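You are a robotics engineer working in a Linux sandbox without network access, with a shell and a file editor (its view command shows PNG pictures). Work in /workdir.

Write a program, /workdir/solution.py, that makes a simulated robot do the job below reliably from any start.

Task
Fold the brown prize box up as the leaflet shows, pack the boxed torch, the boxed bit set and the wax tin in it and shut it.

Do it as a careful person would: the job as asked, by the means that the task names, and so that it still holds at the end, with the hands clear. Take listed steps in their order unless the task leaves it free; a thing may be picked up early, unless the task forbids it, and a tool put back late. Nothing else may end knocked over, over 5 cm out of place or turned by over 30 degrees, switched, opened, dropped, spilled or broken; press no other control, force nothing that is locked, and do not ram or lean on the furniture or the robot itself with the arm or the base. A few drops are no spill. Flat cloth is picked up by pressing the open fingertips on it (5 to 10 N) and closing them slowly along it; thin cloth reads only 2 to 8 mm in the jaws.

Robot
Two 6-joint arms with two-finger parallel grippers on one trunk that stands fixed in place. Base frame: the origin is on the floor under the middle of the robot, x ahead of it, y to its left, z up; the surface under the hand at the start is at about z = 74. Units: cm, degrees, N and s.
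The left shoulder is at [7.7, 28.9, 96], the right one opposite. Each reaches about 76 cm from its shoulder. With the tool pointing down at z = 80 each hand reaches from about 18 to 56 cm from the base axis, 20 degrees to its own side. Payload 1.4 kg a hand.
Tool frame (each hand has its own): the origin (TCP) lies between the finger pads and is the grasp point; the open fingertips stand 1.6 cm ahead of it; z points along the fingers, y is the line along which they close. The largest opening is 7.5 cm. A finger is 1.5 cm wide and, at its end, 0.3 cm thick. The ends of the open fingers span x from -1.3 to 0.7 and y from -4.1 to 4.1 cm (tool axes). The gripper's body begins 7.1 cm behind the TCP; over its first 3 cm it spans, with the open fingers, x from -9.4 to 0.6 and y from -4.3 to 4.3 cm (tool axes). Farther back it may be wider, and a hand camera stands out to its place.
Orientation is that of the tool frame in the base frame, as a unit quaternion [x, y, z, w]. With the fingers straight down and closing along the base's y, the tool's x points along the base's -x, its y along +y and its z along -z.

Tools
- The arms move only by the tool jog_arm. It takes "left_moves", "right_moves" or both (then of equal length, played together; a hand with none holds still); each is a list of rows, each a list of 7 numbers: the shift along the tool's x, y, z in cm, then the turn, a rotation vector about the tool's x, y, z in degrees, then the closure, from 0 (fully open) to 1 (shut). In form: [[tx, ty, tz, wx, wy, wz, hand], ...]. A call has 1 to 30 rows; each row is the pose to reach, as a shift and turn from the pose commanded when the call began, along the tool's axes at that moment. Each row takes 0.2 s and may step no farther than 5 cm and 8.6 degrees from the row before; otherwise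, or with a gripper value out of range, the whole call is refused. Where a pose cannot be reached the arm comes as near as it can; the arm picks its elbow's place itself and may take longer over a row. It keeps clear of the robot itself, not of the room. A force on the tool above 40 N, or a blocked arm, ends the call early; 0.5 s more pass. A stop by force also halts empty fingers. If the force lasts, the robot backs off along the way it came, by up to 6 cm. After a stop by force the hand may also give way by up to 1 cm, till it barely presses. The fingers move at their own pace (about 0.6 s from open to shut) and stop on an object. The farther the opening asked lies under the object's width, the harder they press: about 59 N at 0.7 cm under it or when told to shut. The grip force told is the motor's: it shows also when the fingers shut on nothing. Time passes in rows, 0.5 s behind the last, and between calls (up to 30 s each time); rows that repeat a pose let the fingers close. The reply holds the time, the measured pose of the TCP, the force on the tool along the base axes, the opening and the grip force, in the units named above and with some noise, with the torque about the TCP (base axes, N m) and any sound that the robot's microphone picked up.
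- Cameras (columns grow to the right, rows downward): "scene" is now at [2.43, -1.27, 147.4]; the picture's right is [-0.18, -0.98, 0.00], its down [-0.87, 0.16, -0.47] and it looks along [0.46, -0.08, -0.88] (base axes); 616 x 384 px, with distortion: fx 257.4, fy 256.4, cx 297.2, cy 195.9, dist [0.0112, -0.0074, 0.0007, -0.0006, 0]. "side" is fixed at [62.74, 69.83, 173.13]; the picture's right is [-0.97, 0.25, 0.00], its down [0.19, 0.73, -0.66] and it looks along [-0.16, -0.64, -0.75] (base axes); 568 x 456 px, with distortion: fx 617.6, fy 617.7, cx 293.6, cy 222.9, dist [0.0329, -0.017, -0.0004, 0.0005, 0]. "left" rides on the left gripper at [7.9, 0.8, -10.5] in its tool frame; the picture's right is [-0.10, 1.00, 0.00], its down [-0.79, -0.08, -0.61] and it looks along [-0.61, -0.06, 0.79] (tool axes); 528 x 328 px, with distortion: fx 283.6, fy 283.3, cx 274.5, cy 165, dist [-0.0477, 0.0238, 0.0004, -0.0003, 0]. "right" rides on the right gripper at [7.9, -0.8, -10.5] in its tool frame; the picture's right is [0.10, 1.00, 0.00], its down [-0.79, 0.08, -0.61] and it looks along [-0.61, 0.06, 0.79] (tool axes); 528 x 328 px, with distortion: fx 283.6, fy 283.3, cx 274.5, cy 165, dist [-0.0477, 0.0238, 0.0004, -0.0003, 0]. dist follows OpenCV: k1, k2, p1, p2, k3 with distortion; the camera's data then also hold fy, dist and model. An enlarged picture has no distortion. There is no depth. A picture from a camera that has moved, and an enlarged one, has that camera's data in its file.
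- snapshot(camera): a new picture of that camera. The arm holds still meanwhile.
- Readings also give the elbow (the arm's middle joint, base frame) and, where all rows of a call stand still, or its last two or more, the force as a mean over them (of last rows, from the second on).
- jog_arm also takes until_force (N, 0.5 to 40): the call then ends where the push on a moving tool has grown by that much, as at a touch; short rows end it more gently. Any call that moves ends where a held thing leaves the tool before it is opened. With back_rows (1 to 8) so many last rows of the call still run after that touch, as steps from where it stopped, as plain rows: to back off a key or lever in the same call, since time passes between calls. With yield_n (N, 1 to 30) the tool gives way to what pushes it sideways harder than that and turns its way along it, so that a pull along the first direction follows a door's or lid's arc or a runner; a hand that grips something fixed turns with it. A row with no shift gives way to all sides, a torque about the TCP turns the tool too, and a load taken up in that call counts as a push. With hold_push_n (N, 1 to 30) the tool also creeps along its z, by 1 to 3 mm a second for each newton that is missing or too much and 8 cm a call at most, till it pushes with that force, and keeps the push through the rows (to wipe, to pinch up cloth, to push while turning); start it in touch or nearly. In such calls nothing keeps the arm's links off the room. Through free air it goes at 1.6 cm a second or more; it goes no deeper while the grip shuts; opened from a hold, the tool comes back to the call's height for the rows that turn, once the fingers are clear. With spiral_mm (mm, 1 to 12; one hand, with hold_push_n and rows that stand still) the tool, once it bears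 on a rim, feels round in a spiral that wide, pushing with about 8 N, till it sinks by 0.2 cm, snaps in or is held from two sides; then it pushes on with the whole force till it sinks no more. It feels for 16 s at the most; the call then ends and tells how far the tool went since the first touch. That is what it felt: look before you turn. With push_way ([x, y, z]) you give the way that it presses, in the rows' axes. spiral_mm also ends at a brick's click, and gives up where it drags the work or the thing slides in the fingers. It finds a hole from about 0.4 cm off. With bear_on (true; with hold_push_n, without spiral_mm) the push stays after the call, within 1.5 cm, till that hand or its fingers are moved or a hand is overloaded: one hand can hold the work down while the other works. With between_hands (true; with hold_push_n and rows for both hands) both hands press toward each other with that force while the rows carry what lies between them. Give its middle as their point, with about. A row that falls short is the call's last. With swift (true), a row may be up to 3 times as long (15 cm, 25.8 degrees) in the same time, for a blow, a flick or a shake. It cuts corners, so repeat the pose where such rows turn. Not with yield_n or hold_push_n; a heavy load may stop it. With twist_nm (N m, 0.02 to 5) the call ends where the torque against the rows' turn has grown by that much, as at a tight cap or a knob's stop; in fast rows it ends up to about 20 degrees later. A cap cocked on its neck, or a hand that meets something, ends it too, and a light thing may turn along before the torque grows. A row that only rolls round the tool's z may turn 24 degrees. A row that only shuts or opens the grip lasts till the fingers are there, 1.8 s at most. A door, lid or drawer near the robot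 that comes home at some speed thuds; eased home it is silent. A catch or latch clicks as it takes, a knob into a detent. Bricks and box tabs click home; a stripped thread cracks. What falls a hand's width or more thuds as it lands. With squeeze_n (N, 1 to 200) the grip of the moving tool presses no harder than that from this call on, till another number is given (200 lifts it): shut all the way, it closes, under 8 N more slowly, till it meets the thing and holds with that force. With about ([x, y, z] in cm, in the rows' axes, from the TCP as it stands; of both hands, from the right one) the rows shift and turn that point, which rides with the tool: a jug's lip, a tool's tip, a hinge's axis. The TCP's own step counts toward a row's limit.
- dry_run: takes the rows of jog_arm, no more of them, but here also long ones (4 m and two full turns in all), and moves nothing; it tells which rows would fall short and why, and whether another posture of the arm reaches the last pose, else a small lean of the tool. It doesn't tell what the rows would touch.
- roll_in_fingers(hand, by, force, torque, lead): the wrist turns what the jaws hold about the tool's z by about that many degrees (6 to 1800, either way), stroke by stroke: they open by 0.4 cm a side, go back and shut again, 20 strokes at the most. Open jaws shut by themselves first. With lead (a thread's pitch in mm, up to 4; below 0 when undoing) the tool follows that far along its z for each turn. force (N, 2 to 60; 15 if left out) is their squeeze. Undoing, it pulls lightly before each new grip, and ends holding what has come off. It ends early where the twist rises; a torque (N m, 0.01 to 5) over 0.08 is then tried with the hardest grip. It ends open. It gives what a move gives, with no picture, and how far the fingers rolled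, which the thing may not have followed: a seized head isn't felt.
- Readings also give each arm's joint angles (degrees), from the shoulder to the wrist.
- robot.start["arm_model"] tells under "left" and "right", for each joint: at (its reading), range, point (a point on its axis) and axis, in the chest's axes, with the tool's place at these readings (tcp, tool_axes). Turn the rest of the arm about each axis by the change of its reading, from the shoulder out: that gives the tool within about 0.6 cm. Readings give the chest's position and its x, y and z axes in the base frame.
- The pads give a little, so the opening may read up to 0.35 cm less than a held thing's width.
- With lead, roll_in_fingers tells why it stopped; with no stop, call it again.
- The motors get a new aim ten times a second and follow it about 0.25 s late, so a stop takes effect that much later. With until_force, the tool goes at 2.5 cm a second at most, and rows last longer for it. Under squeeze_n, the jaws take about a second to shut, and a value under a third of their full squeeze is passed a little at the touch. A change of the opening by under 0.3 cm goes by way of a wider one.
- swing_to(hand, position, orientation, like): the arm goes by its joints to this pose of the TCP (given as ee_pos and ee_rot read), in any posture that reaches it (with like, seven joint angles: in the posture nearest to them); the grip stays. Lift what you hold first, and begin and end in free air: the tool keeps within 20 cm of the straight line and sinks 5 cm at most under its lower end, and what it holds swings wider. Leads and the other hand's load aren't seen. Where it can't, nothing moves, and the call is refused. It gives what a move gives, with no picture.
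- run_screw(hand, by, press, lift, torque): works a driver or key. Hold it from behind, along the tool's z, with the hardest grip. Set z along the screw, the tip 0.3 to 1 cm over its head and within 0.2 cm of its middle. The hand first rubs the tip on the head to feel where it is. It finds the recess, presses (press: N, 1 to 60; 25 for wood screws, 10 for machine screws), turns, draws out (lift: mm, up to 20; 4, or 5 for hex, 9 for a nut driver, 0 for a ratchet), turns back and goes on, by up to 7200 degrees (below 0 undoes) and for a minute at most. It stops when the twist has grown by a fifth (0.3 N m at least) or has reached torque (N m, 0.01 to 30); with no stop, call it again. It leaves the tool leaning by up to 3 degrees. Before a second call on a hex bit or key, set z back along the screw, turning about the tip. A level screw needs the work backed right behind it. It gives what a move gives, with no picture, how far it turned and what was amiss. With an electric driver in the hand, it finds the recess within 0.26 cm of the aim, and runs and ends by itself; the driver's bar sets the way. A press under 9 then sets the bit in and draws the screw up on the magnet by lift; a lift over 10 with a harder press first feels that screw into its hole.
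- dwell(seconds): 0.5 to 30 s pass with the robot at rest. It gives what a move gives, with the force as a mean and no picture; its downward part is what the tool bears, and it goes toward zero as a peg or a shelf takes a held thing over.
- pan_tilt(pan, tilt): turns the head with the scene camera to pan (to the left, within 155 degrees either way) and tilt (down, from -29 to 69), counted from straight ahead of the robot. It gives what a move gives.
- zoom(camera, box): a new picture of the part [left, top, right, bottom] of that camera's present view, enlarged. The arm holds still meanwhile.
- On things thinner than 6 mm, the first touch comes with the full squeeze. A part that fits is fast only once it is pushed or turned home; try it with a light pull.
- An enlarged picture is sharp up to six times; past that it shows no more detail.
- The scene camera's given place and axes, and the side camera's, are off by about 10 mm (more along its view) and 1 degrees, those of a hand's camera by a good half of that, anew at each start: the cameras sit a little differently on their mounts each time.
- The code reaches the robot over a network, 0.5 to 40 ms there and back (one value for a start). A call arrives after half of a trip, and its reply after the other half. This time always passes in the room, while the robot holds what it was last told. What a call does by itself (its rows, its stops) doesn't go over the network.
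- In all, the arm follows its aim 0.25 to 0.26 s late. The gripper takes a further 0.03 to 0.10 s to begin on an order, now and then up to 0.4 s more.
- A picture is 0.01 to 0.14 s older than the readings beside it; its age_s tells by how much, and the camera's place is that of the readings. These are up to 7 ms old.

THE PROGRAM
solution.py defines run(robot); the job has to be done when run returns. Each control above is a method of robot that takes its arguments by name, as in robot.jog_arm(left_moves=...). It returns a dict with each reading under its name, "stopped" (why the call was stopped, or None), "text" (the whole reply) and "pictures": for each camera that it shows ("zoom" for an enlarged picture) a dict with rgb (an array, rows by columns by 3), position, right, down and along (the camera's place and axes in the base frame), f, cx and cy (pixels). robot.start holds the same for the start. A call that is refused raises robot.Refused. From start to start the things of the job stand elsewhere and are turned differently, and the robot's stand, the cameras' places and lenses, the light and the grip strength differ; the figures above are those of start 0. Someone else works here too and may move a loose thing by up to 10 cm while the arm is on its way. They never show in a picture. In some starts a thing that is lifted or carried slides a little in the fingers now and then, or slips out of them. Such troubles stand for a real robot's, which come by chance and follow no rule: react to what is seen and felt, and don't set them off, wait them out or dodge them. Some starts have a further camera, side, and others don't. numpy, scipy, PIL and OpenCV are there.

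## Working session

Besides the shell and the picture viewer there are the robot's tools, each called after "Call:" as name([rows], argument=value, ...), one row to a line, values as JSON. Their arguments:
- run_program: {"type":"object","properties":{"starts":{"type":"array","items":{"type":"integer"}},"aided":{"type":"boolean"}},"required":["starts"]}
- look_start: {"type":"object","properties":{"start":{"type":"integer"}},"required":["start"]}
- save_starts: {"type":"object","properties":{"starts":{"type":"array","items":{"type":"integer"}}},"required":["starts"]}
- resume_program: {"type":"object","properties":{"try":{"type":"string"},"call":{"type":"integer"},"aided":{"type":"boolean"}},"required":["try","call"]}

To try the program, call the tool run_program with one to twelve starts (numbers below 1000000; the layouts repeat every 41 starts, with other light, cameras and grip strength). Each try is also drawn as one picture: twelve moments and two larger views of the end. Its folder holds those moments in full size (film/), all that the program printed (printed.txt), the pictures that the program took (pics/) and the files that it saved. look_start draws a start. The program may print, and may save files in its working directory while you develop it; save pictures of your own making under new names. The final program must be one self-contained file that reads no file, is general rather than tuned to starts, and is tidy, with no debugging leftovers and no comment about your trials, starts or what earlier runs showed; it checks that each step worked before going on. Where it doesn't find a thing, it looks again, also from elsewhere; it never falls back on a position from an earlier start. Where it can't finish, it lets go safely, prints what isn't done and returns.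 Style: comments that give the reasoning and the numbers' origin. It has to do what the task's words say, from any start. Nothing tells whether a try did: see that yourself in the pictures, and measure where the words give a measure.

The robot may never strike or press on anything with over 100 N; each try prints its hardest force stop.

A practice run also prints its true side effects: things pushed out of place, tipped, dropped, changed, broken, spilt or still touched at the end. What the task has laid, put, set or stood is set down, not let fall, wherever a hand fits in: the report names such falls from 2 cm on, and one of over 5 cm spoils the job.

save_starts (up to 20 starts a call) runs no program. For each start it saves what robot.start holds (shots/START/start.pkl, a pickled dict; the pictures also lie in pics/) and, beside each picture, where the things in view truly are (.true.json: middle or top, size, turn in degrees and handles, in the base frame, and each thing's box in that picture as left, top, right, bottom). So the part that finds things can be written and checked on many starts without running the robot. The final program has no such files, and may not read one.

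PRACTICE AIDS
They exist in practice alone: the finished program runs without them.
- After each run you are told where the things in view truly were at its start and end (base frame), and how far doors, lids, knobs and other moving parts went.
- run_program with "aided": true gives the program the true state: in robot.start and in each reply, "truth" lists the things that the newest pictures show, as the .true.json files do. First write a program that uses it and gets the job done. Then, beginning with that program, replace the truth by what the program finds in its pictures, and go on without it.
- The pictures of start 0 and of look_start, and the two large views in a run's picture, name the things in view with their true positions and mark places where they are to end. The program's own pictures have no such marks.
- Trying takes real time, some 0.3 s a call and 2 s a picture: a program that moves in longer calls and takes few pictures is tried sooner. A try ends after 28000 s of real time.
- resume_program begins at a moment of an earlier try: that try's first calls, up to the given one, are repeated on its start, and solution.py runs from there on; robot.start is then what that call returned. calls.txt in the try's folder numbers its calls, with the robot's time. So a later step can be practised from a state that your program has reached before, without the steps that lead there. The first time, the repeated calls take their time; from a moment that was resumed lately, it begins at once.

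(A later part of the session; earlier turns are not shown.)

View /workdir/runs/099_start37/film.png

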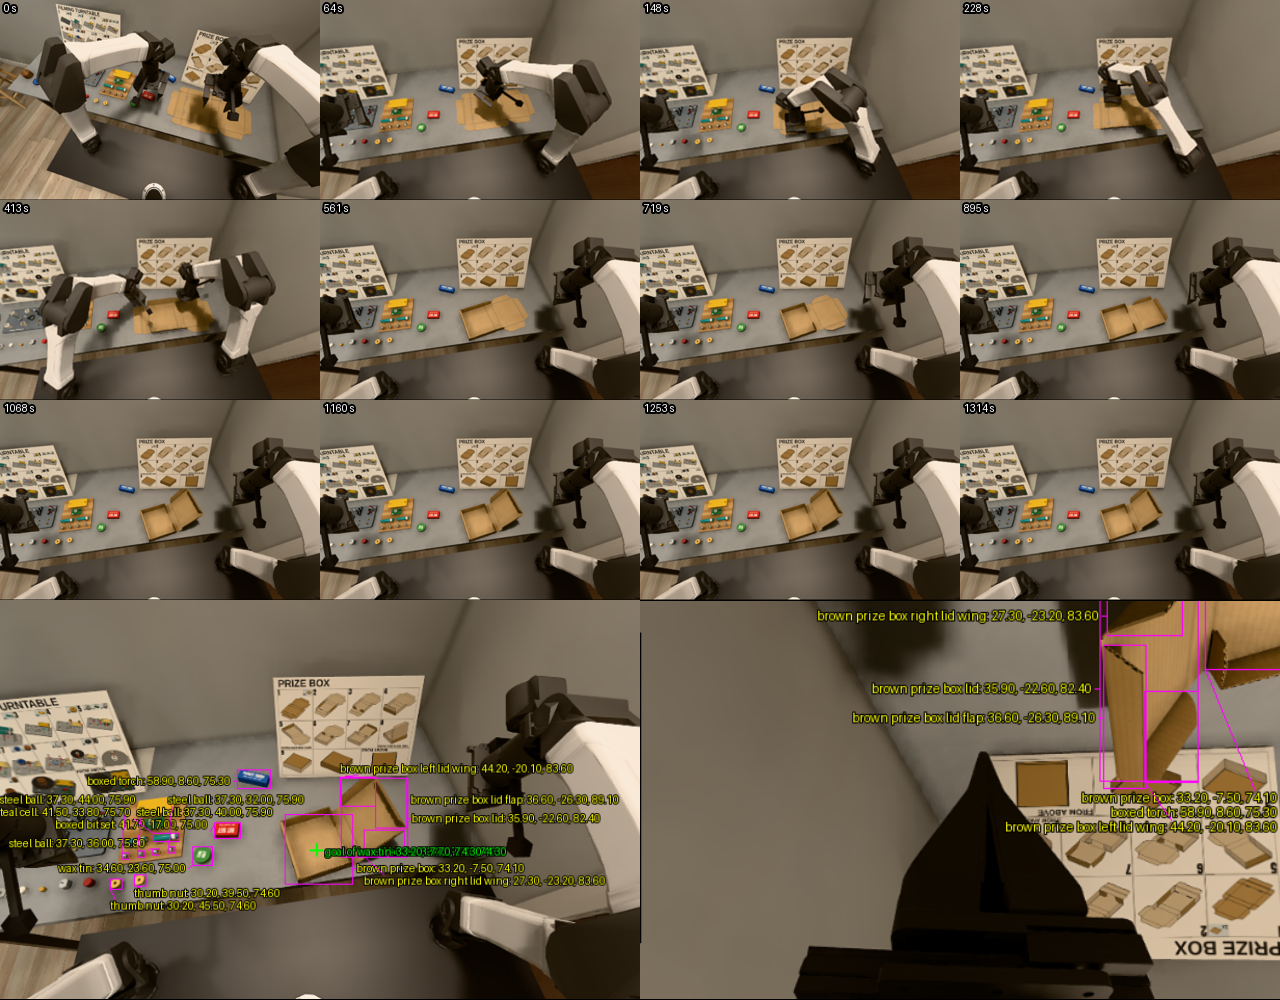

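View /workdir/runs/099_start39/film.png

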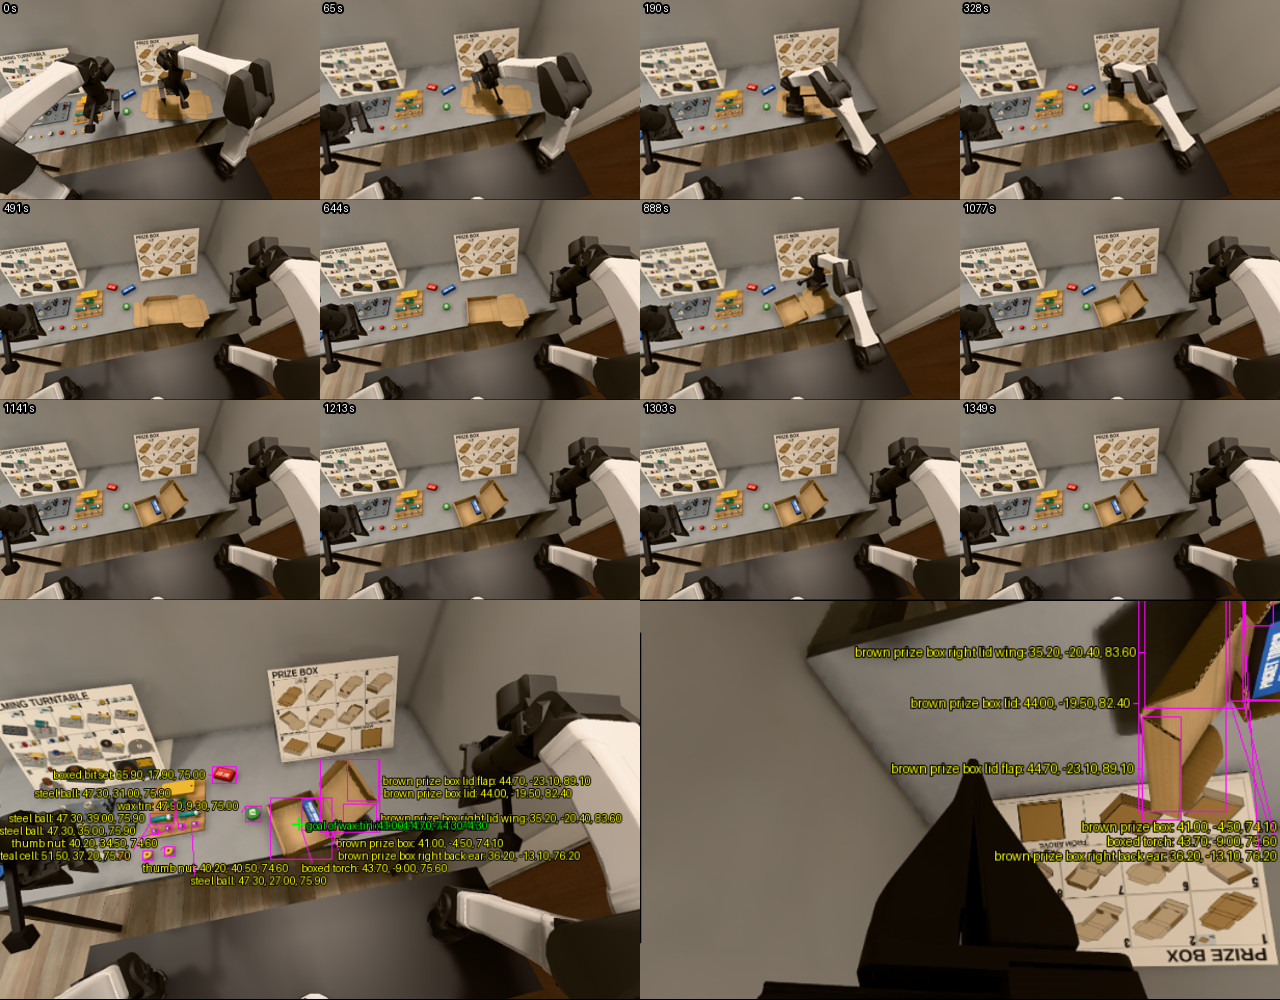

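```bash
cd /workdir && cat src/60_plan.py src/90_job.py
```

```text
# ------------------------------------------------------------------ choosing how to reach

HOLD_FORCE = V(0, 0, -16)         # a crease resists with 3 to 5 N; this pins the box against that
TABLE_FRICTION = 0.7              # of card on the table top
SINK = 0.35             # a pressing hand aims this much too low, so that it has landed before it pushes
# Places for a pinning finger that keep it clear of the raised walls.
FLOOR_SPOTS = np.array([(x, y, CARD) for x in (-4.5, 0, 4.5) for y in (-4, 3)])


def finger_edges(opening):
    """Points on the outer edges of both fingers, about the fingertips."""
    back = np.arange(0, 7.7, 0.1)
    thick = opening / 2 + np.interp(back, (0, 3, 7.7), (0.15, 0.75, 2.4))
    return np.vstack([np.c_[x, side * thick, -back] for x in (0.55 + 0 * back, -0.55 - back) for side in (-1, 1)])


def lifted(pose):
    """A pose raised so that the lower corner of the fingertips comes where their middle was."""
    return pose.shifted(V(0, 0, 0.55 * abs(pose.R[2, 0])))


def up(place, height):
    return stop(place[0].shifted(V(0, 0, height)), place[1])


def landing(place):
    """Stops that bring the fingers down on a place softly."""
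    return [up(place, height) for height in (1.4, 0.7, 0.3, 0, 0)]


def apart(a, b):
    """The least distance between two sets of balls."""
    return (cdist(a[:, :3], b[:, :3]) - a[:, 3:] - b[:, 3]).min()


def cart_gap(arm, q, opening):
    """How far a posture is from being refused for nearing the robot's cart (fitted to dry runs).
    The robot judges this without the calibration."""
    x, _, z, radius = arm_balls(arm, q, opening, 0 * arm.errors).T
    return (np.hypot(np.maximum(x - 15.4, 0), np.maximum(z - 83.6, 0)) - radius).min() - 2


def elbow_room(gap):
    """The score for arms that come this near each other."""
    return np.where(gap > ARM_GAP, (gap - ARM_GAP) / 3, -np.inf)


class NoRoom(Trouble):
    """The arms can't do a step where the box now lies."""


class Stroke:
    """One way for a hand to do something: its stops, the box's state at each, and a rating.
    The other hand is at work beside it for the first `shared` stops."""

    def __init__(self, hand, stops, cards, cost=0.0, detail=None, shared=None):
        self.hand, self.stops, self.cards, self.cost, self.detail = hand, stops, cards, cost, detail
        self.shared = shared or len(stops)
        self.score, self.balls, self.joints, self.touched = 1 - cost, None, [], ()

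    def add_cost(self, extra):
        self.cost, self.score = self.cost + extra, self.score - extra


def holding_down(hand, cards, poses, opening, force, cost):
    """The stroke that comes down on the box, presses on it through these poses, and rises again."""
    drag = -force[2] * TABLE_FRICTION * unit(poses[-1].p - poses[0].p)
    stops = [stop(lifted(pose), opening, force + drag * (k > 0)) for k, pose in enumerate(poses)]
    return Stroke(hand, [up(stops[0], 6), *stops, up(stops[-1], 6)], [cards[0], *cards, cards[0]], cost)


def allowed(strokes, touched):
    """Let the fingers touch these things in these strokes."""
    for stroke in strokes:
        stroke.touched = touched
    return strokes


class Planner(Rig):
    """Chooses strokes that the arms can do, and ways to them."""

    def __init__(self, robot):
        super().__init__(robot)
        self.items, self._card = [], None
        self.leaflet, self.table_edge, self.wall, self.clutter = None, None, None, None
        self.chance = np.random.default_rng(0)
        self.variety = 0.0          # chance costs make a further try at a step differ from the last
        self.demand = 0             # rather than do with a lower score than this, the box is moved

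    @property
    def card(self):
        """The state that the box is taken to be in. What is packed goes along with it."""
        return self._card

    @card.setter
    def card(self, card):
        for item in self.items:
            if item.packed:
                item.pose = card.pose @ self._card.pose.inv() @ item.pose
        self._card = card

    def along_table(self, points):
        """How far to the left these points lie, measured along the table's front edge."""
        return (self.table_edge.inv() @ points)[..., 1]

    def inside_edge(self, points):
        """How far behind that edge they lie."""
        return (self.table_edge.inv() @ points)[..., 0]

    def room_gap(self, balls):
        """The least distance of these balls to the robot's mounting plate, to the leaflet, which leans
        back by about 25 degrees, to the right-hand limit, and to low things left of the items."""
        (x, _, z), local = balls[:, :3].T, self.leaflet.inv() @ balls[:, :3]
        y = self.along_table(balls[:, :3])
        plate = np.hypot(np.maximum(x - 11.5, 0), np.maximum(z - 97, 0))
        leaflet = np.maximum(0.4 * local[:, 2] - local[:, 0], local[:, 1])
        clutter = np.maximum(self.clutter - y, z - TABLE - 4)
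        return (np.min([plate, leaflet, y - self.wall, clutter], 0) - balls[:, 3]).min()

    def vary(self, strokes):
        for stroke, extra in zip(strokes, self.chance.uniform(0, self.variety, len(strokes))):
            stroke.add_cost(extra)

    def gaps(self, balls, card, touched=()):
        """From each ball to the nearest panel or item, other than those named."""
        gaps = card.distance(balls[:, :3], [name for name in PANELS if name not in touched])
        for item in self.items:
            if item.name not in touched:
                gaps = np.minimum(gaps, item.distance(balls[:, :3]))
        return gaps - balls[:, 3]

    def rate(self, stroke):
        """Score a stroke: 1 less its cost if it has room everywhere. Only the fingers may come
        near the things that it names as touched."""
        arm, count = self.arms[stroke.hand], len(stroke.stops)
        stroke.score, joints, score, swept = -np.inf, [], 1.0, []
        for pose, _, push in stroke.stops:
            q = arm.joints_for(pose)
            score = min(score, (min(arm.margin(q), arm.margin(q + arm.strain(q, push))) - 2) / 6)
            if score < 0 or not arm.errors.any():           # an arm does no work before it is calibrated
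                return
            joints.append(q)
        wrist, widest = np.array(joints)[:, 3:], max(place[1] for place in stroke.stops)
        for k in np.unique(np.r_[1, stroke.shared - 1, np.linspace(0, count - 1, 7).astype(int),
                                 wrist.argmin(0), wrist.argmax(0)]):
            q, card, (_, opening, push) = joints[k], stroke.cards[k], stroke.stops[k]
            balls, strained = arm_balls(arm, q, opening), q + arm.strain(q, push)
            body = balls[FINGER_BALLS:]
            score = min(score, self.gaps(balls, card, stroke.touched).min() / 0.6, self.gaps(body, card).min() / 1.2,
                        (body[:, 2] - body[:, 3] - TABLE - 2).min() / 1.2, self.room_gap(balls) / 1.5,
                        cart_gap(arm, strained, widest) / 0.5)
            if score < 0:
                return
            if k < stroke.shared:
                swept.append(balls)
                stroke.joints.append(strained)
        stroke.score, stroke.balls = score - stroke.cost, np.unique(np.vstack(swept), axis=0)

    def attitudes(self, hand, place):
        """Hand axes worth trying at a place, each with a small cost for leaning."""
        arm = self.arms[hand]
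        bearing = atan2(*(arm.foot - place)[1::-1])
        leans = [(0, 0), *product((18, 36, 50), (-80, -40, 0, 40, 80))]
        for (lean, toward), facing in product(leans, range(-100, 101, 25)):
            R = RZ(bearing) @ tool(facing, lean, toward)
            if arm.margin(arm.joints_for(Pose(place, R))) > 4:
                yield R, lean / 300

    def holds(self, hand, cards, spots, force=HOLD_FORCE):
        """Ways to press shut fingers on one of these spots while the box goes through these states."""
        strokes = []
        for spot in spots:
            places = [card.pose @ spot - V(0, 0, SINK) for card in cards]
            if self.inside_edge(V(*places)).min() < 1.5:
                continue
            for R, cost in self.attitudes(hand, places[0] + V(0, 0, 6)):
                strokes.append(holding_down(hand, cards, [Pose(place, R) for place in places], 0, force, cost))
        touched = [name for name in PANELS if cards[0].distance(cards[0].pose @ spots, [name]).min() < 0.6]
        return allowed(strokes, touched)

    def refused(self, *strokes):
        """Those of these strokes, done one after the other, that the robot's own collision check would stop."""
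        aims, rows = {stroke.hand: self.arms[stroke.hand].aim for stroke in strokes}, []
        for stroke in strokes:
            for q in [*np.linspace(aims[stroke.hand], stroke.joints[0], 4)[1:-1], *stroke.joints[:13]]:
                aims[stroke.hand] = q
                rows.append(dict(aims))
        stopped = self.dry_run(rows)
        return [stroke for stroke in strokes if stroke.hand in stopped]

    def best_alone(self, strokes):
        """The stroke with the best score. Rating only lowers a score, so few need to be rated."""
        self.vary(strokes)
        while strokes and (stroke := max(strokes, key=lambda stroke: stroke.score)).score > self.demand:
            if stroke.balls is None:
                self.rate(stroke)
            elif self.refused(stroke):
                stroke.score = -np.inf
            else:
                self.noted((stroke.score, stroke))
                return stroke
        raise NoRoom("no hand can get there")

    def best_pair(self, strokes, holds):
        """The stroke and hold with the best score that have room beside each other."""
        self.vary(strokes + holds)
        standing = np.array([arm_balls(arm := self.arms[hold.hand], arm.joints_for(hold.stops[1][0]), 0) for hold in holds])
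        hands = np.array([hold.hand for hold in holds])
        room = np.full((len(strokes), len(holds)), np.inf)
        while room.size:
            scores = np.minimum(np.add.outer(*([way.score for way in ways] for ways in (strokes, holds))) - 1, room)
            row, column = np.unravel_index(scores.argmax(), scores.shape)
            stroke, hold = strokes[row], holds[column]
            if scores.max() <= self.demand:
                break
            if stroke.balls is None:
                self.rate(stroke)
            elif room[row, column] == np.inf:
                mates = standing[hands != stroke.hand, FINGER_BALLS - 3:]
                gaps = cdist(mates[..., :3].reshape(-1, 3), stroke.balls[:, :3]) - stroke.balls[:, 3]
                room[row] = -np.inf
                room[row, hands != stroke.hand] = elbow_room((gaps.min(1).reshape(mates.shape[:2]) - mates[..., 3]).min(1))
            elif hold.balls is None:
                self.rate(hold)
            elif (exact := elbow_room(apart(stroke.balls, hold.balls))) < scores.max():
                room[row, column] = exact
            elif refused := self.refused(hold, stroke):
                refused[0].score = -np.inf
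            else:
                self.noted((scores.max(), stroke, hold))
                return stroke, hold
        raise NoRoom("the hands have no room to work together")

    def pin(self, *holds):
        self.run({hold.hand: self.line(hold.hand, [*landing(hold.stops[1]), hold.stops[1]], 8) for hold in holds})

    def unpin(self, *holds):
        self.run({hold.hand: self.line(hold.hand, [up(hold.stops[-2], 0), hold.stops[-1]]) for hold in holds})

    def route(self, hand, place, mate_joints):
        """A path through free air to a stop, round whatever is in the way."""
        arm = self.arms[hand]
        opening = max(place[1], arm.asked_opening)
        mate = arm_balls(self.arms[other(hand)], mate_joints, FULL_OPENING)

        def room(q):
            balls = arm_balls(arm, q, opening)
            return min(self.gaps(balls, self.card).min(), (balls[:, 2] - balls[:, 3]).min() - TABLE - 4,
                       self.room_gap(balls), cart_gap(arm, q, opening) + 1, apart(balls, mate) - ARM_GAP + 1,
                       joint_margin(q))

        start, end = arm.aim, arm.joints_for(place[0])
        needed = min(2.0, room(start) - 0.3, room(end) - 0.3)
        chance, vias = np.random.default_rng(0), []
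        for attempt in range(300):
            path = self.through(hand, vias + [end], place[1])
            if all(room(q) > needed - attempt / 150 for q, *_ in path):
                return path
            shares = sorted(chance.uniform(0, 1, 1 + attempt % 2))
            pull = chance.uniform(0.1, min(1, 0.3 + attempt / 20), 6)
            vias = [(1 - pull) * (start + share * (end - start)) + pull * arm.parked for share in shares]
        raise Trouble("there is no free way for the %s hand" % hand)

    def travel(self, places):
        """Bring hands to their stops, together if they keep clear of each other that way."""
        joints, paths = {hand: arm.q for hand, arm in self.arms.items()}, {}
        for hand, place in places.items():
            paths[hand] = self.route(hand, place, joints[other(hand)])
            joints[hand] = paths[hand][-1][0]
        if len(paths) == 2 and all(apart(*(arm_balls(self.arms[hand], *aims[hand][:2]) for hand in HANDS)) > ARM_GAP + 1
                                   for aims in in_step(paths)):
            return self.run(paths)
        for hand, path in paths.items():
            self.run({hand: path})

    def rest(self, *hands):
        """Park these hands. If they are stopped on the way, they go on from where they have got to."""
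        for _ in range(4):
            for arm in map(self.arms.get, hands):
                arm.trim = np.zeros(6)
                arm.lost |= abs(arm.q - arm.aim).max() > 2.5        # more than friction accounts for
                if self.realign(arm.name):
                    arm.resync()
            away = {hand: stop(arm.tip_at(arm.parked), arm.asked_opening) for hand, arm in self.arms.items()
                    if hand in hands and abs(arm.aim - arm.parked).max() > 3}
            if not away:
                return
            with suppress(Trouble):
                self.travel(away)
        raise Trouble("the hands could not be taken away")


# ------------------------------------------------------------------ the job

MOST_TRIES = 6          # at any one step
# Poses of the box (x, y, turn) to choose from, and those at which both arms have the most room
# before and after the front wall is rolled.
BOX_POSES = V(*product(np.arange(26, 50, 1.5), np.arange(-28, 12, 1.5), range(-40, 41, 4)))
HANDIEST = {False: V(38, -10, -3), True: V(35.5, -7, 14)}
FARTHEST_RIGHT = -26    # with the blank beyond this y, the left hand gets too few views of it
IN_SIGHT = 16           # where the box comes nearer than this x, the arms' plate hides more than a corner of it


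def carried(points, poses, back=False):
    """Points of the box frame as they lie with the box at each of these poses, or the other way round."""
    flat, origins, turns = points[:, :2] @ (1, 1j), poses[:, :2] @ (1, 1j), np.exp(1j * np.radians(poses[:, 2]))
    flat = (flat[:, None] - origins) / turns if back else flat[:, None] * turns + origins
    return np.stack([flat.real, flat.imag, 0 * flat.real], -1)


class Job(Packer):
    """Decides what to do next, and where the box should lie for it."""

    def __init__(self, robot):
        super().__init__(robot)
        self.tries = Counter()

    def awkwardness(self, poses):
        """A cost for having the box at each of these poses."""
        card, shape = self.card, Card(Pose(), self.card.angles)
        # The table must lie under the fingers that pin the floor and that lift the near flaps.
        supported = [(-7, -4, 0), (-7, 3, 0)]
        supported += [(-13.5, 0, 0)] * int(card.angles["near side"] < 45)
        supported += [(-2, 18, 0)] * int(card.angles["front wall"] < 15 and card.angles["far front ear"] > 60)
        supported += [(-12.5, -19, 0)] * int(card.rolled and card.angles["near wing"] < 45)
        overhang = -self.inside_edge(carried(V(*supported), poses)).min(0)
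        corners = carried(shape.corners, poses)
        leaflet = -(self.leaflet.inv() @ corners)[..., 0].max(0)
        items = np.full(len(poses), 9.0)
        for item, share in product([item for item in self.items if not item.packed], (0.5, 1)):
            rim = carried(item.pose @ item.rim, share * poses + (1 - share) * V(*card.pose.p[:2], card.pose.yaw), back=True)
            gaps = shape.distance(rim.reshape(-1, 3), ["floor", *ROLLED]).reshape(rim.shape[:2])
            if not card.rolled:         # a finger has to get in before the inner wall's edge
                gaps = np.minimum(gaps, np.linalg.norm(rim - V(0, 17.5, 0), axis=2) - 1.2)
            items = np.minimum(items, gaps.min(0) + 2 * (1 - share))
        lacks = V(overhang / 0.6, (5.5 - self.inside_edge(poses)) / 0.3, (5.5 - leaflet) / 2, (2.5 - leaflet) / 0.3,
                  (1.8 - items) / 0.3, (self.along_table(corners).max(0) + 1 - self.clutter) / 0.3,
                  (IN_SIGHT - corners[..., 0].min(0)) / 1.5)
        return (((poses - HANDIEST[card.rolled]) / V(4, 4, 8)) ** 2).sum(1) + (np.maximum(lacks, 0) ** 2).sum(0)

    def better_pose(self, do, cramped):
        """The handiest pose of the box at which a rehearsal finds a way to do the step, if that
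        is worth the move or the arms are too cramped where it now lies."""
        real = self.card
        *costs, present = self.awkwardness(np.vstack([BOX_POSES, V(*real.pose.p[:2], real.pose.yaw)]))
        failed = [real.pose] if cramped else []
        try:
            for k in np.argsort(costs):
                if len(failed) > 12 or (costs[k] > present - 2 and not cramped):
                    break
                pose = on_table(*BOX_POSES[k])
                if not any((pose.gap(tried) < V(2.5, 7)).all() for tried in failed):
                    self.card, self.rehearsing = Card(pose, real.angles), True
                    with suppress(Trouble):
                        do()
                    failed.append(pose)
        except Ready:
            return self.card.pose
        finally:
            self.card, self.rehearsing = real, False
        return None

    def let_go(self):
        """From wherever a stroke broke off: stop pressing, free the fingers and lift them clear."""
        for hand, arm in sorted(self.arms.items(), key=lambda pair: -pair[1].push[2]):      # the pinning hand last
            if arm.tip.p[2] < TABLE + 20:
                self.withdraw(hand, 7, min(arm.opening + 1.5, FULL_OPENING))

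    def flap_step(self, name, most):
        """Lift a flap until the jaws can take it, then bend it over."""
        angle, extra = self.card.angles[name], 5 * self.tries["bend the " + name]
        if name in EARS or "side" in name and angle >= 45:
            return "bend the " + name, {name: 85}, lambda: self.turn_stroke(name, most)
        # Low angles are hard to see, and those of the far flaps read too small.
        doubt = 2 * max(self.tries["lift the " + name] - self.tries["bend the " + name], 0)
        doubt += min(angle, 4) * name.startswith("far")
        if lifts := sum(int(angle + doubt < least) for least in ((4, 9, 16) if "side" in name else (5, 16))):
            return "lift the " + name, {name: 24}, lambda: self.lift_stroke(name, lifts)
        return "bend the " + name, {name: 77}, lambda: self.clamp_stroke(name, min(most + extra, 150))

    def next_step(self):
        """The first thing on the leaflet that is still to do: its name, the angles that it
        should leave, and how to do it."""
        card, angles = self.card, self.card.angles

        def short(name, enough):
            return angles[name] < enough - 4 * self.tries["bend the " + name]

        if not card.rolled:
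            for side in SIDES:
                if short(side + " side", 80) and angles[side + " front ear"] < 25:
                    return self.flap_step(side + " side", 146)
            for name in "near front ear", "far front ear":
                if short(name, 72):
                    return self.flap_step(name, 147)
            if angles["wall top"] + angles["inner wall"] < 25:
                return "crease the inner wall", dict(zip(FRONT_CHAIN, (46, 4, 46))), self.crease_stroke
            if angles["front wall"] < 36:
                return "raise the front wall", {"front wall": 52}, self.raise_stroke
            return "roll the front wall", ROLLED, self.front_stroke
        if not self.clicked and self.tries["lock the tabs"] < 2:
            return "lock the tabs", dict(zip(FRONT_CHAIN, (52, 20, 70))), self.front_stroke
        for name in "near back ear", "far back ear":
            # An ear that stands short of about 80 degrees wedges the back wall down.
            if short(name, 77 + 4 * self.tries["lift the lid"] if card.lid_turn < 13 else 64) and card.lid_turn < 80:
                return self.flap_step(name, 150)
        if card.lid_turn < 13:
            for name, most, enough in ("near wing", 135, 62), ("far wing", 135, 62), ("lid flap", 150, 70):
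                if short(name, enough):
                    return self.flap_step(name, most)
            return "lift the lid", {"back wall": 18, "lid": 4}, self.lid_lift
        if card.lid_turn < 40:
            raised = {"back wall": 48, "lid": 7, "near back ear": 86, "far back ear": 86}
            return "raise the back wall", raised, self.back_stroke
        for item in self.items:
            if card.lid_turn < 80 and (item is self.fallen or not item.packed):
                return "pack the " + item.name, {}, lambda: self.pack_stroke(item)
        if card.lid_turn < 172 or min(angles[name] for name in (*WINGS, "lid flap")) < 50:
            return "shut the lid", SHUT, self.shut_stroke
        return None

    def attempt(self, do, outcome):
        """Do a step and see what came of it. Returns the trouble that it ran into, if any."""
        before, trouble, self.fallen = self.card, None, None
        try:
            do()
            self.card = self.card.bent(outcome)
        except (Trouble, self.robot.Refused) as error:
            trouble = error
            self.note_trouble(error)
            self.let_go()
        self.wary = not isinstance(trouble, Moved)          # a false alarm must not come again and again
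        self.observe(self.card.bent(outcome), before)
        return trouble

    def fetch_stroke(self):
        """Put aside an item that lies where the blank is wanted. If there is none, drag the blank there."""
        wanted = Card(on_table(*HANDIEST[False]))

        def gap(item, pose):
            return wanted.distance(pose @ item.rim).min()

        for item in sorted(self.items, key=lambda item: gap(item, item.pose)):
            if (present := gap(item, item.pose)) < 4 and (places := self.free_places(item, "right", 56)):
                gaps = V(*[gap(item, place) for place in places])
                with suppress(NoRoom):
                    return self.carry(item, list(compress(places, gaps > max(present + 1.5, gaps.max() - 1.5))))
        self.drag(on_table(*BOX_POSES[self.awkwardness(BOX_POSES).argmin()]))

    def survey(self):
        """Find everything and calibrate both arms. A blank that lies under the right arm's foot, where the
        left hand can't go, is first fetched out by the right hand."""
        self.look_round()
        if self.card.pose.p[1] < FARTHEST_RIGHT:
            self.calibrate(self.arms["right"])
            for _ in range(2 * MOST_TRIES):
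                if self.card.pose.p[1] < FARTHEST_RIGHT + 3:
                    self.note_step("fetch")
                    self.attempt(self.fetch_stroke, {})
            self.look_round()
        for arm in self.arms.values():
            self.calibrate(arm)

    def work(self):
        """Do step after step until the box is seen to be packed and shut."""
        trouble, rounds = None, Counter()
        while step := self.next_step():
            what, outcome, do = step
            if self.tries[what] >= MOST_TRIES or rounds[what] >= 2 * MOST_TRIES:
                raise Trouble("could not " + what + (": %s" % trouble if trouble else ""))
            self.variety, self.demand = min(0.15 * self.tries[what], 0.4), 0 if rounds[what] < 2 else -2
            if goal := self.better_pose(do, isinstance(trouble, NoRoom)):
                self.note_step("move to", goal)
                self.attempt(lambda: (self.slide if self.card.rolled else self.drag)(goal), {})
            self.note_step(what)
            trouble = self.attempt(do, outcome)
            rounds[what] += 1
            self.tries[what] += not isinstance(trouble, (NoRoom, Moved))        # these come before anything is touched


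def run(robot):
    job = Job(robot)
    try:
        job.survey()
        job.work()
        if not job.clicked:
            print("Not sure: the front wall stands, but its tabs were not heard to click.")
    except Exception as trouble:        # whatever went wrong, the hands must not be left pressing
        with suppress(Trouble, robot.Refused):
            job.let_go()
        print("Not done, the box is not folded, packed and shut: %s." % trouble)
```

```bash
cd /workdir && cat src/40_rig.py; grep -n "class Item" -A42 src/*.py | cut -d- -f3- | head -70; cat dev/mock1.py
```

```text
# ------------------------------------------------------------------ moving

# Balls (x, y, z, radius) about the fingertips that cover a hand, measured on pictures:
# first both fingers, then camera, stalk, motor, plug and the plate that carries the fingers.
FINGER = [(0, -0.4, 0.4), (0, -1.5, 0.55), (-1.3, -1.5, 0.55), (0, -3, 0.6), (-1.4, -3, 0.6), (-2.8, -3, 0.6),
          (-0.3, -5, 0.9), (-2.5, -5, 0.8), (-4.8, -5, 0.7), (-0.6, -7.3, 1.3), (-4, -7.3, 1.2), (-8.3, -7.4, 1.2)]
FINGER_BALLS = 2 * len(FINGER)
HAND_BALLS = np.array(
    [(x, side * (radius - 0.25), z, radius) for side in (-1, 1) for x, z, radius in FINGER]
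    + [(7.9, 0, -12.4, 2.1), (4.5, 0, -13, 1.0), (1.5, 0, -13.5, 1.0), (-4.4, 0, -12.5, 3.2), (-4.4, 0, -16, 3.2),
       (-8.3, 0, -12.3, 2.2)] + [(x, y, -9.5, 1.7) for x in (-0.6, -4.4, -8.2) for y in (-3.1, 0, 3.1)])
ARM_GAP = 2.0       # the robot, reckoning without the calibration, refuses to bring its arms nearer
# The plate that carries the arms, drawn out to take in their feet. Its sheen is as brown as the card.
PLATE = V(*product((0, 14.6), (-48, 48), [96]))
ROW_LIMIT = V(4.9, 8.5)         # just under the shift and the turn that a row may make


def arm_balls(arm, q, opening, errors=None):
    """Balls that cover hand, wrist and forearm."""
    errors = arm.errors if errors is None else errors
    joints, axis, tcp = arm.links(q + errors[:6])
    hand = HAND_BALLS[:, :3].copy()
    hand[:FINGER_BALLS, 1] += np.sign(hand[:FINGER_BALLS, 1]) * opening / 2
    centres = [(tcp @ TIP) @ hand, [joints[3], joints[3] + 4.5 * axis, joints[3] + 7 * axis],
               np.linspace(joints[2], joints[1], 7)]
    return np.c_[arm.stand(errors) @ np.vstack(centres), np.r_[HAND_BALLS[:, 3], 3.4, 3.4, 4.8, [3.8] * 7]]


def stop(pose, opening=None, force=(0, 0, 0), at=None):
    """A place on a path: fingertip pose, opening, and the force to exert at the point `at`."""
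    arm = np.zeros(3) if at is None else at - pose.p
    return pose, opening, np.r_[force, np.cross(arm, force)]


def jog_row(start, pose, opening):
    step = start.inv() @ pose
    return np.r_[step.p, to_rotvec(step.R), np.clip(1 - opening / FULL_OPENING, 0, 1)].tolist()


def in_step(paths):
    """The hands' paths row by row, the shorter one drawn out so that they end together."""
    count = max(len(path) for path in paths.values())
    return [{hand: path[k * len(path) // count] for hand, path in paths.items()} for k in range(count)]


class Rig:
    """The robot, moved and seen in true coordinates."""

    def __init__(self, robot):
        self.robot = robot
        self.arms = {hand: Arm(hand, robot.start) for hand in HANDS}
        self.lenses = {name: View(picture, camera_pose(picture)) for name, picture in robot.start["pictures"].items()}
        self.head_fix = Pose()          # from the head camera's given pose to its true one
        self.clicked = False

    def take(self, reply):
        """Note a reply's readings, and whether the tabs were heard to click."""
        for arm in self.arms.values():
            arm.read(reply)
        self.clicked |= bool(re.search(r"heard: .*click", reply["text"]))
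        return reply

    def in_small_steps(self, rows, limit=ROW_LIMIT):
        """Rows of {hand: (pose, opening)}, with more put in wherever they lie too far apart."""
        steps = [{hand: (self.arms[hand].commanded, None) for hand in rows[0]}]
        for row in rows:
            last = steps[-1]
            parts = int(np.max([last[hand][0].gap(row[hand][0]) / limit for hand in row])) + 1
            steps += [{hand: (last[hand][0].toward(pose, share), opening) for hand, (pose, opening) in row.items()}
                      for share in np.arange(1, parts + 1) / parts]
        return steps[1:]

    def play(self, paths, carrying=False, **options):
        """Run joint paths {hand: [(joints, opening, push), ...]} together, a row each. Returns why
        the robot stopped or fell short, or None."""
        if min(joint_margin(q) for path in paths.values() for q, *_ in path) < 1.0:
            raise Trouble("a pose is out of reach")
        rows = [{hand: (self.arms[hand].lead(q, push), opening) for hand, (q, opening, push) in aims.items()}
                for aims in in_step(paths)]
        # Card that only passes between the fingers, or the jolt with which a meant push begins,
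        # is no reason to give a stroke up.
        harmless = [] if carrying else ["left the tool"] * 4
        harmless += ["passed its limit"] * any(push.any() for path in paths.values() for *_, push in path)
        while rows:
            rows, moves = self.in_small_steps(rows), {}
            for hand in rows[0]:
                arm, (poses, openings) = self.arms[hand], zip(*(row[hand] for row in rows[:30]))
                # The robot makes a change under 0.3 cm by way of a wider opening, which would let the card go.
                if abs(V(*openings) - arm.asked_opening).max() < 0.32:
                    openings = [arm.asked_opening] * len(poses)
                moves[hand + "_moves"] = [jog_row(arm.commanded, *row) for row in zip(poses, openings)]
                arm.commanded, arm.asked_opening = poses[-1], openings[-1]
            try:
                reply = self.take(self.robot.jog_arm(**moves, **options))
                why = reply["stopped"] or ("out of reach" if "out of reach" in reply["text"] else None)
            except self.robot.Refused as refusal:
                why = str(refusal)
            if not why:
                rows = rows[30:]
            elif excuse := next((words for words in harmless if words in why), None):
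                harmless.remove(excuse)
                still = {hand: (arm.commanded, arm.asked_opening) for hand, arm in self.arms.items()}
                rows = [{**still, **row} for row in rows[int(re.search(r"\d+", why + " 1")[0]) - 1:] or rows[-1:]]
                for arm in self.arms.values():          # a stop ends the push of both hands
                    arm.commanded, arm.lost = arm.read_pose, True
                    if arm.asked_opening and abs(arm.opening - arm.asked_opening) < 0.3:
                        arm.asked_opening = arm.opening
                for hand in HANDS:
                    if self.realign(hand):
                        self.realign(hand)
                # The pinning hand takes its push up first, and both do so gently, or the box would slip.
                waiting = {hand: (self.arms[hand].commanded, rows[0][hand][1]) for hand in paths}
                rows[:1] = self.in_small_steps([{**rows[0], **waiting}, rows[0]], V(0.5, 2))
            else:
                self.start_afresh()
                return why
        return None

    def dry_run(self, rows):
        """The hands that the robot would not let follow these rows of {hand: joints}."""
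        moves = {}
        for hand in rows[0]:
            arm = self.arms[hand]
            moves[hand + "_moves"] = [jog_row(arm.commanded, arm.nominal_pose(row[hand]), 4) for row in rows]
        text = self.robot.dry_run(**moves)["text"]
        return [hand for hand in HANDS if hand + " hand would fall short" in text]

    def line(self, hand, stops, speed=10):
        """A joint path along straight lines through fingertip poses, at `speed` cm/s.
        Bare poses will do as stops."""
        arm = self.arms[hand]
        here, opening, push, path = arm.target, arm.asked_opening, arm.push, []
        for place in stops:
            there, wanted, load = stop(place) if isinstance(place, Pose) else place
            wanted = opening if wanted is None else wanted
            distance, angle = here.gap(there)
            distance = max(distance, abs(wanted - opening) / 2)
            rows = int(max(distance / min(0.2 * speed, 3), angle / min(6, 1.5 * speed),
                           abs(load - push)[:3].max() / 3.6)) + 1
            for share in np.arange(1, rows + 1) / rows:
                path.append((arm.joints_for(here.toward(there, share)), opening + share * (wanted - opening),
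                             push + share * (load - push)))
            here, opening, push = there, wanted, load
        return path

    def through(self, hand, postures, opening):
        """A path through these joint angles on which all joints turn evenly, easing in and out."""
        arm, path = self.arms[hand], []
        for start, end in zip([arm.aim] + postures, postures):
            poses = [arm.nominal_pose(q) for q in np.linspace(start, end, 5)]
            distance, angle = np.max([a.gap(b) for a, b in zip(poses, poses[1:])], 0) * 4
            rows = int(max(distance / 4.2, angle / 7.2)) + 1
            for share in np.minimum((np.arange(rows + 1) + 0.4) / rows, 1):
                path.append((start + share * (end - start), opening, np.zeros(6)))
        return path

    def run(self, paths, **options):
        why = self.play(paths, **options)
        if why:
            raise Trouble("a move was stopped (%s)" % why)

    def go(self, hand, *stops, speed=10, **options):
        self.run({hand: self.line(hand, stops, speed)}, **options)

    def above_aim(self, hand):
        """How far the fingertips are held up above their aim."""
        return self.arms[hand].tip.p[2] - self.arms[hand].target.p[2]

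    def withdraw(self, hand, height, opening):
        """Stop pressing, wherever the hand has got to, and lift it; a stretched arm also draws it in."""
        arm = self.arms[hand]
        arm.aim = in_range(arm.q)
        self.play({hand: [(arm.aim, opening, share * arm.push) for share in (0.7, 0.4, 0.1, 0, 0)]}, squeeze_n=200)
        clear = arm.tip.shifted(V(0, 0, height))
        if arm.margin(arm.joints_for(clear)) < 2:
            clear = clear.shifted(0.4 * height * unit((arm.foot - clear.p) * V(1, 1, 0)))
        self.play({hand: [(in_range(q), *rest) for q, *rest in self.line(hand, [clear], 6)]})

    def realign(self, hand):
        """A stop shifts the pose that the robot counts rows from by an untold amount.
        A move to a pose given outright makes it known again. Tells whether that was stopped too."""
        arm = self.arms[hand]
        if arm.lost:
            with suppress(self.robot.Refused):
                reply = self.robot.swing_to(hand=hand, position=arm.commanded.p.tolist(),
                                            orientation=Rotation.from_matrix(arm.commanded.R).as_quat().tolist())
                if self.take(reply)["stopped"]:
                    arm.commanded = arm.read_pose
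                    return True
                arm.lost = False
        return False

    def start_afresh(self):
        """After a stop, go on from where the hands now are."""
        for hand, arm in self.arms.items():
            arm.resync()
            self.realign(hand)

    def wait(self, seconds):
        if self.take(self.robot.dwell(seconds=seconds))["stopped"]:
            self.start_afresh()

    def settle(self, *hands, tolerance=0.1):
        """Trim the command until the hands, in free air, are where they should be."""
        for _ in range(3):
            off = [self.arms[hand] for hand in hands
                   if self.arms[hand].tip.gap(self.arms[hand].target)[0] > tolerance]
            if not off:
                return
            for arm in off:
                miss = arm.aim - arm.link_angles
                overshot = (miss * arm.heading < 0) & (abs(miss) > 0.12)
                arm.heading = np.where(overshot, np.sign(miss), arm.heading)
                arm.trim = np.clip(arm.trim + np.where(overshot, 0, miss), -1, 1)
            self.play({arm.name: [(arm.aim, arm.asked_opening, arm.push)] for arm in off})

    def hand_view(self, hand):
        arm = self.arms[hand]
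        picture = self.robot.snapshot(camera=hand)["pictures"][hand]
        return View(picture, arm.true_camera(arm.link_angles, arm.errors))

    def head_view(self, points=None, margin=3):
        """The head camera's whole picture, or the part with these points and a margin, enlarged."""
        if points is None:
            picture = self.robot.snapshot(camera="scene")["pictures"]["scene"]
            self.lenses["scene"] = View(picture, camera_pose(picture))
        else:
            lens = self.lenses["scene"]
            pose, size = self.head_fix @ lens.pose, V(*lens.rgb.shape[1::-1])
            uv = lens.project(points, pose)
            extent = np.ptp(uv, axis=0) + 2 * margin * lens.focal / (pose.inv() @ points)[:, 2].mean()
            half = size / 2 * np.clip((extent / size).max(), 1 / 6, 1)
            centre = np.clip((uv.min(0) + uv.max(0)) / 2, half, size - half)
            picture = self.robot.zoom(camera="scene", box=np.r_[centre - half, centre + half].tolist())["pictures"]["zoom"]
        return View(picture, self.head_fix @ camera_pose(picture), [PLATE])
src/25_card.py:105:class Item:
    """A thing to pack: its length, width and height, its hue in degrees, how far down from
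    its top that colour goes, and the pose of its middle."""

    def __init__(self, name, size, hue, painted, pose=None):
        self.name, self.size, self.hue, self.painted, self.pose = name, V(*size), hue, painted, pose
        self.round, self.packed, self.in_doubt = size[0] == size[1], False, True
        ring = np.arange(0, 360, 22.5) if self.round else V(45, 135, 225, 315)
        self.rim = np.c_[cos(ring), sin(ring), 0 * ring] * self.size / (2 if self.round else np.sqrt(2))
        self.rim = np.linspace(self.rim, np.roll(self.rim, 1, 0), 16 // len(ring), False).reshape(-1, 3)
        self.radius = np.linalg.norm(self.rim[0])

    def at(self, pose):
        return Item(self.name, self.size, self.hue, self.painted, pose)

    def distance(self, points):
        local = abs(self.pose.inv() @ points)
        if self.round:
            local = np.c_[np.hypot(local[:, 0], local[:, 1]), 0 * local[:, 1], local[:, 2]]
        return np.linalg.norm(np.maximum(local - self.size / 2, 0), axis=1)


ITEMS = [Item("boxed torch", (9.8, 3.2, 2.6), 220, 2.6), Item("boxed bit set", (6.6, 4.2, 2.0), 352, 2.0),
         Item("wax tin", (4.7, 4.7, 2.0), 122, 0.8)]
import sys;sys.path.insert(0,'/workdir/dev')
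from off import *
import time
class R:
    class Refused(Exception): pass
    def __init__(s,n):
        s.no=int(n); s.start=pickle.load(open(f'/workdir/shots/{n}/start.pkl','rb')); s.all=[t for f in glob.glob(f'/workdir/shots/{n}/pics/*.true.json') for t in json.load(open(f))['things']]; s.truth={t['name']:t for t in s.all}
class M(Job):
    T=0
    def play(s,paths,**k):
        if min(joint_margin(q) for path in paths.values() for q, *_ in path) < 1.0: raise Trouble("a pose is out of reach")
        for h,p in paths.items(): a=s.arms[h]; a.aim=a.q=p[-1][0]; a.asked_opening=p[-1][1]; a.opening=max(p[-1][1],0.25); a.push=p[-1][2]
        s.T+=0.5+0.2*max(map(len,paths.values())); s.clicked=True
    def wait(s,t): s.T+=t
    def nothing(s,*a,**k): pass
    peek=note=settle=realign=note_grip=nothing
    def dry_run(s,rows): return []
    def noted(s,b):
        if not s.rehearsing: s.log+='%s%d'%(b[1].hand[0],round(b[0]*10))
    def note_trouble(s,e): s.log+='!'+str(e)[:12].replace(' ','_')
    def note_step(s,what,goal=None): s.wary=False; s.log+=' '+('(%.0f,%.0f,%.0f)'%(*goal.p[:2],goal.yaw) if goal else what[:2]+''.join(w[0] for w in what.split()[2:]).upper())
    def hand_view(s,h): return s.lenses[h]
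    def carry(s,item,places):
        k=s.carry_stroke(item,places); s.approach({k.hand:k.stops[0]}); s.go(k.hand,k.stops[1],k.stops[0],*k.stops[2:],k.stops[-2])
        P=k.stops[-1][0]@k.stops[1][0].inv()@item.pose; item.pose=Pose((*P.p[:2],item.pose.p[2]),RZ(P.yaw)); item.packed=zone_gap(s.card.pose.inv()@item.pose@item.rim).min()>-0.8; s.log+='/%d'%len(places)+('' if item.packed else '%s@%.0f,%.0f'%(item.name[-3:],*item.pose.p[:2]))
    def observe(s,*g):
        s.rest(*HANDS)
        if os.environ.get('LIVE'): print(s.log,end='',flush=True); s.log=''
    def calibrate(s,arm):
        s.log+=' cal'+brief(s.card).strip()*int(arm.name=='left' and s.robot.no in EDGE)
        if os.environ.get('CAL'): s.calibration_tour(arm,12)
        arm.errors[0]=1e-6
    def look_round(s):
        if s.items: return
        s.run({hand: s.through(hand, [arm.parked], FULL_OPENING) for hand, arm in s.arms.items()})
        s.card=Card(true_box(s)); s.fix=Pose(); s.items=[i.at(None) for i in ITEMS]; true_items(s)
        T=s.robot.truth; B=T.get('steel ball'); C=s.card.corners; L=T.get('box leaflet')
        s.table_edge=on_table(*B['centre'][:2],B['yaw']+90)@Pose((-14.2,0,0)) if B else on_table(*EDGE.get(s.robot.no,(s.card.pose.p[0]-16,0,0)))
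        s.leaflet=on_table(*LEAF[s.robot.no]) if s.robot.no in LEAF else on_table(*L['centre'][:2],L['yaw']+90)@Pose((-8.8,20,0)) if L else on_table(C[:,0].max()+3.5,s.card.pose.p[1]+13,0)
        s.wall,s.clutter=min(s.along_table(s.arms['right'].foot)-17,s.along_table(C).min()-5),max(s.along_table(i.pose@i.rim).max()+3.5 for i in s.items)
EDGE={9:(18.3,-22.3,-45),21:(17.8,-23.9,-44)}; LEAF={9:(56.9,-33.3,-50),21:(57.6,-27.9,-44)}
if __name__=='__main__':
  for n in sys.argv[1:]:
    n,*E=n.split(':'); j=M(R(n)); j.log=''; t=time.time()
    for a,e in zip(j.arms.values(),E): a.errors[3]=float(e); a.errors[6]=0.35*float(e); a.errors[2]=1; n+=':'+e
    try: j.survey(); j.work()
    except Trouble as e: j.log+=' GAVE UP '+str(e)
    print(n,'e%.0f'%j.table_edge.p[0],' '.join(w for w in j.log.split() if os.environ.get('ALL') or re.search(r'[(!-]|[lr][012](?!\d)|^\D*$',w)),'T%.0f cpu%.0f'%(j.T,time.time()-t),flush=True)
```

Call:
save_starts(starts=[37,39])

```text
shots/37: start.pkl, pics/000_scene.true.json, pics/000_right.true.json, pics/000_left.true.json, pics/000_side.true.json
shots/39: start.pkl, pics/000_scene.true.json, pics/000_right.true.json, pics/000_left.true.json, pics/000_side.true.json
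```

```bash
cd /workdir; cat dev/off.py | head -60; cat tmp/wide3.py; grep -n "def approach" -A16 src/*.py | cut -d- -f3-; grep -n "def observe" -A60 src/65_survey.py | cut -d- -f2-; grep -n "^def tool" -A8 src/*.py | cut -d- -f3-; ls runs/099_start37/pics | head -12
```

```text
import sys,runpy,pickle,glob,json
src=''.join(open(f).read() for f in sorted(glob.glob('/workdir/src/*.py')))+open('/workdir/dev/harness.py').read()
exec(compile(src,'/workdir/tmp/all.py','exec')); open('/workdir/tmp/all.py','w').write(src)
class Dummy:
    def __init__(s): s._r=s; s.truth={}
def load(path,n=None,cls=None): return load_state(cls or Folder,Dummy(),'/workdir/runs/'+path if n is None else state_of(path,n))
def trace(run,calls,hand):
    S=pickle.load(open(glob.glob(f'/workdir/runs/{run:03d}_*/states.pkl')[0],'rb'))
    for n in calls:
        if n not in S: continue
        j=load_state(Folder,Dummy(),S[n]); a=j.arms[hand]; B=j.card.pose.inv(); t=B@a.tip; g=B@a.target
        c=true_card(S[n]['truth'].values()); d=B@j.fix@c.pose
        print(n,'f-',t@V(0,-a.opening/2,0),'f+',t@V(0,a.opening/2,0),'err',t.p-g.p,to_rotvec(t.R@g.R.T).round(1),'o %.2f/%.2f'%(a.opening,a.asked_opening),'F',(B.R@a.felt).round(0),'box',d.p[:2])
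from PIL import Image
def pic(f):
    d=json.load(open(f[:-4]+'.json')); d['rgb']=np.array(Image.open(f).convert('RGB')); return d
def save(ims,cols=2,scale=1,out='/workdir/tmp/m.png'):
    ims=[cv2.resize(i,None,fx=scale,fy=scale,interpolation=cv2.INTER_AREA) for i in ims]; h=max(i.shape[0] for i in ims); w=max(i.shape[1] for i in ims)
    M=np.zeros((h*((len(ims)-1)//cols+1),w*cols,3),np.uint8)
    for k,i in enumerate(ims): M[k//cols*h:k//cols*h+i.shape[0],k%cols*w:k%cols*w+i.shape[1]]=i if i.ndim==3 else i[...,None]
    cv2.imwrite(out,M[...,::-1])
def dots(im,uv,c):
    for u in uv:
        if abs(u).max()<3000: cv2.circle(im,(int(u[0]*8),int(u[1]*8)),8,c,-1,cv2.LINE_AA,3)
import sys;sys.path.insert(0,'/workdir/dev')
from vw import *
C=pickle.load(open('/workdir/tmp/wide.pkl','rb'))
for run,n,s,x,y,yaw in sorted(C,key=lambda c:c[2]%41):
    blank=on_table(x,y,yaw); view=vw(run,n); l=search_leaflet(view,blank); e=search_table_edge(view,blank,l); L=e.inv()@l
    builtins.print('L%d %d:%.0f,%.0f|%.0f,%.0f,%.0f'%(s%41,s,e.yaw,e.p[0],*L.p[:2],L.yaw),end='  ')
src/65_survey.py:163:    def approach(self, places):
        """Bring hands to the start of a stroke, and make sure that nobody has moved the box meanwhile."""
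        if self.rehearsing:
            raise Ready
        self.travel(places)
        if self.wary:
            points, before = self.last_look
            view = self.head_view(points, LOOK_MARGIN)
            # Card on what was bare table tells. The hands' shadows are brownish too, but much fainter.
            card = (view.card_evidence() > 0.7) & (view.brown > 0.38 * before.view.smooth[..., 0])
            gained = broad_area(card & (before.brown < -0.7), 0.4, view.scale(self.card.pose.p))
            self.note_gain(gained)
            if gained > 2:
                raise Moved("the box has been moved")
150:    def observe(self, *guesses):
        """Take the hands away and see how the box is folded and where everything lies."""
        self.rest(*HANDS)
        if not self.match_box(guesses):
            # Farther off than this, a wooden board would pass for the shut box.
            pose = self.find_box(guesses, range(-60, 61, 4), 22)
            self.match_box([Card(pose, guess.angles) for guess in guesses])
        # The front wall stands upright only when rolled, which hides the rest, and its tabs keep it so.
        if self.card.angles["front wall"] > 78 or self.clicked and all(guess.rolled for guess in guesses):
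            self.card = self.card.bent(ROLLED)
        if self.card.lid_turn < 80:
            self.find_items(self.last_look[1].view, self.head_view())

    def approach(self, places):
        """Bring hands to the start of a stroke, and make sure that nobody has moved the box meanwhile."""
        if self.rehearsing:
            raise Ready
        self.travel(places)
        if self.wary:
            points, before = self.last_look
            view = self.head_view(points, LOOK_MARGIN)
            # Card on what was bare table tells. The hands' shadows are brownish too, but much fainter.
            card = (view.card_evidence() > 0.7) & (view.brown > 0.38 * before.view.smooth[..., 0])
            gained = broad_area(card & (before.brown < -0.7), 0.4, view.scale(self.card.pose.p))
            self.note_gain(gained)
            if gained > 2:
                raise Moved("the box has been moved")
src/10_geom.py:123:def tool(facing, lean=0, toward=0):
    """Axes of a hand that points down, with its camera side facing the bearing `facing`
    and its body leant over by `lean` toward the bearing `toward`."""
    return RZ(toward) @ RY(lean) @ RZ(facing - toward) @ np.diag([1.0, -1, -1])


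def jacobian(function, x, step=1e-3):
    """A function's value and its derivatives, by small steps."""
    value = function(x)
000_left.json
000_left.png
000_right.json
000_right.png
000_scene.json
000_scene.png
000_side.json
000_side.png
003_scene.json
003_scene.png
005_scene.json
005_scene.png
```

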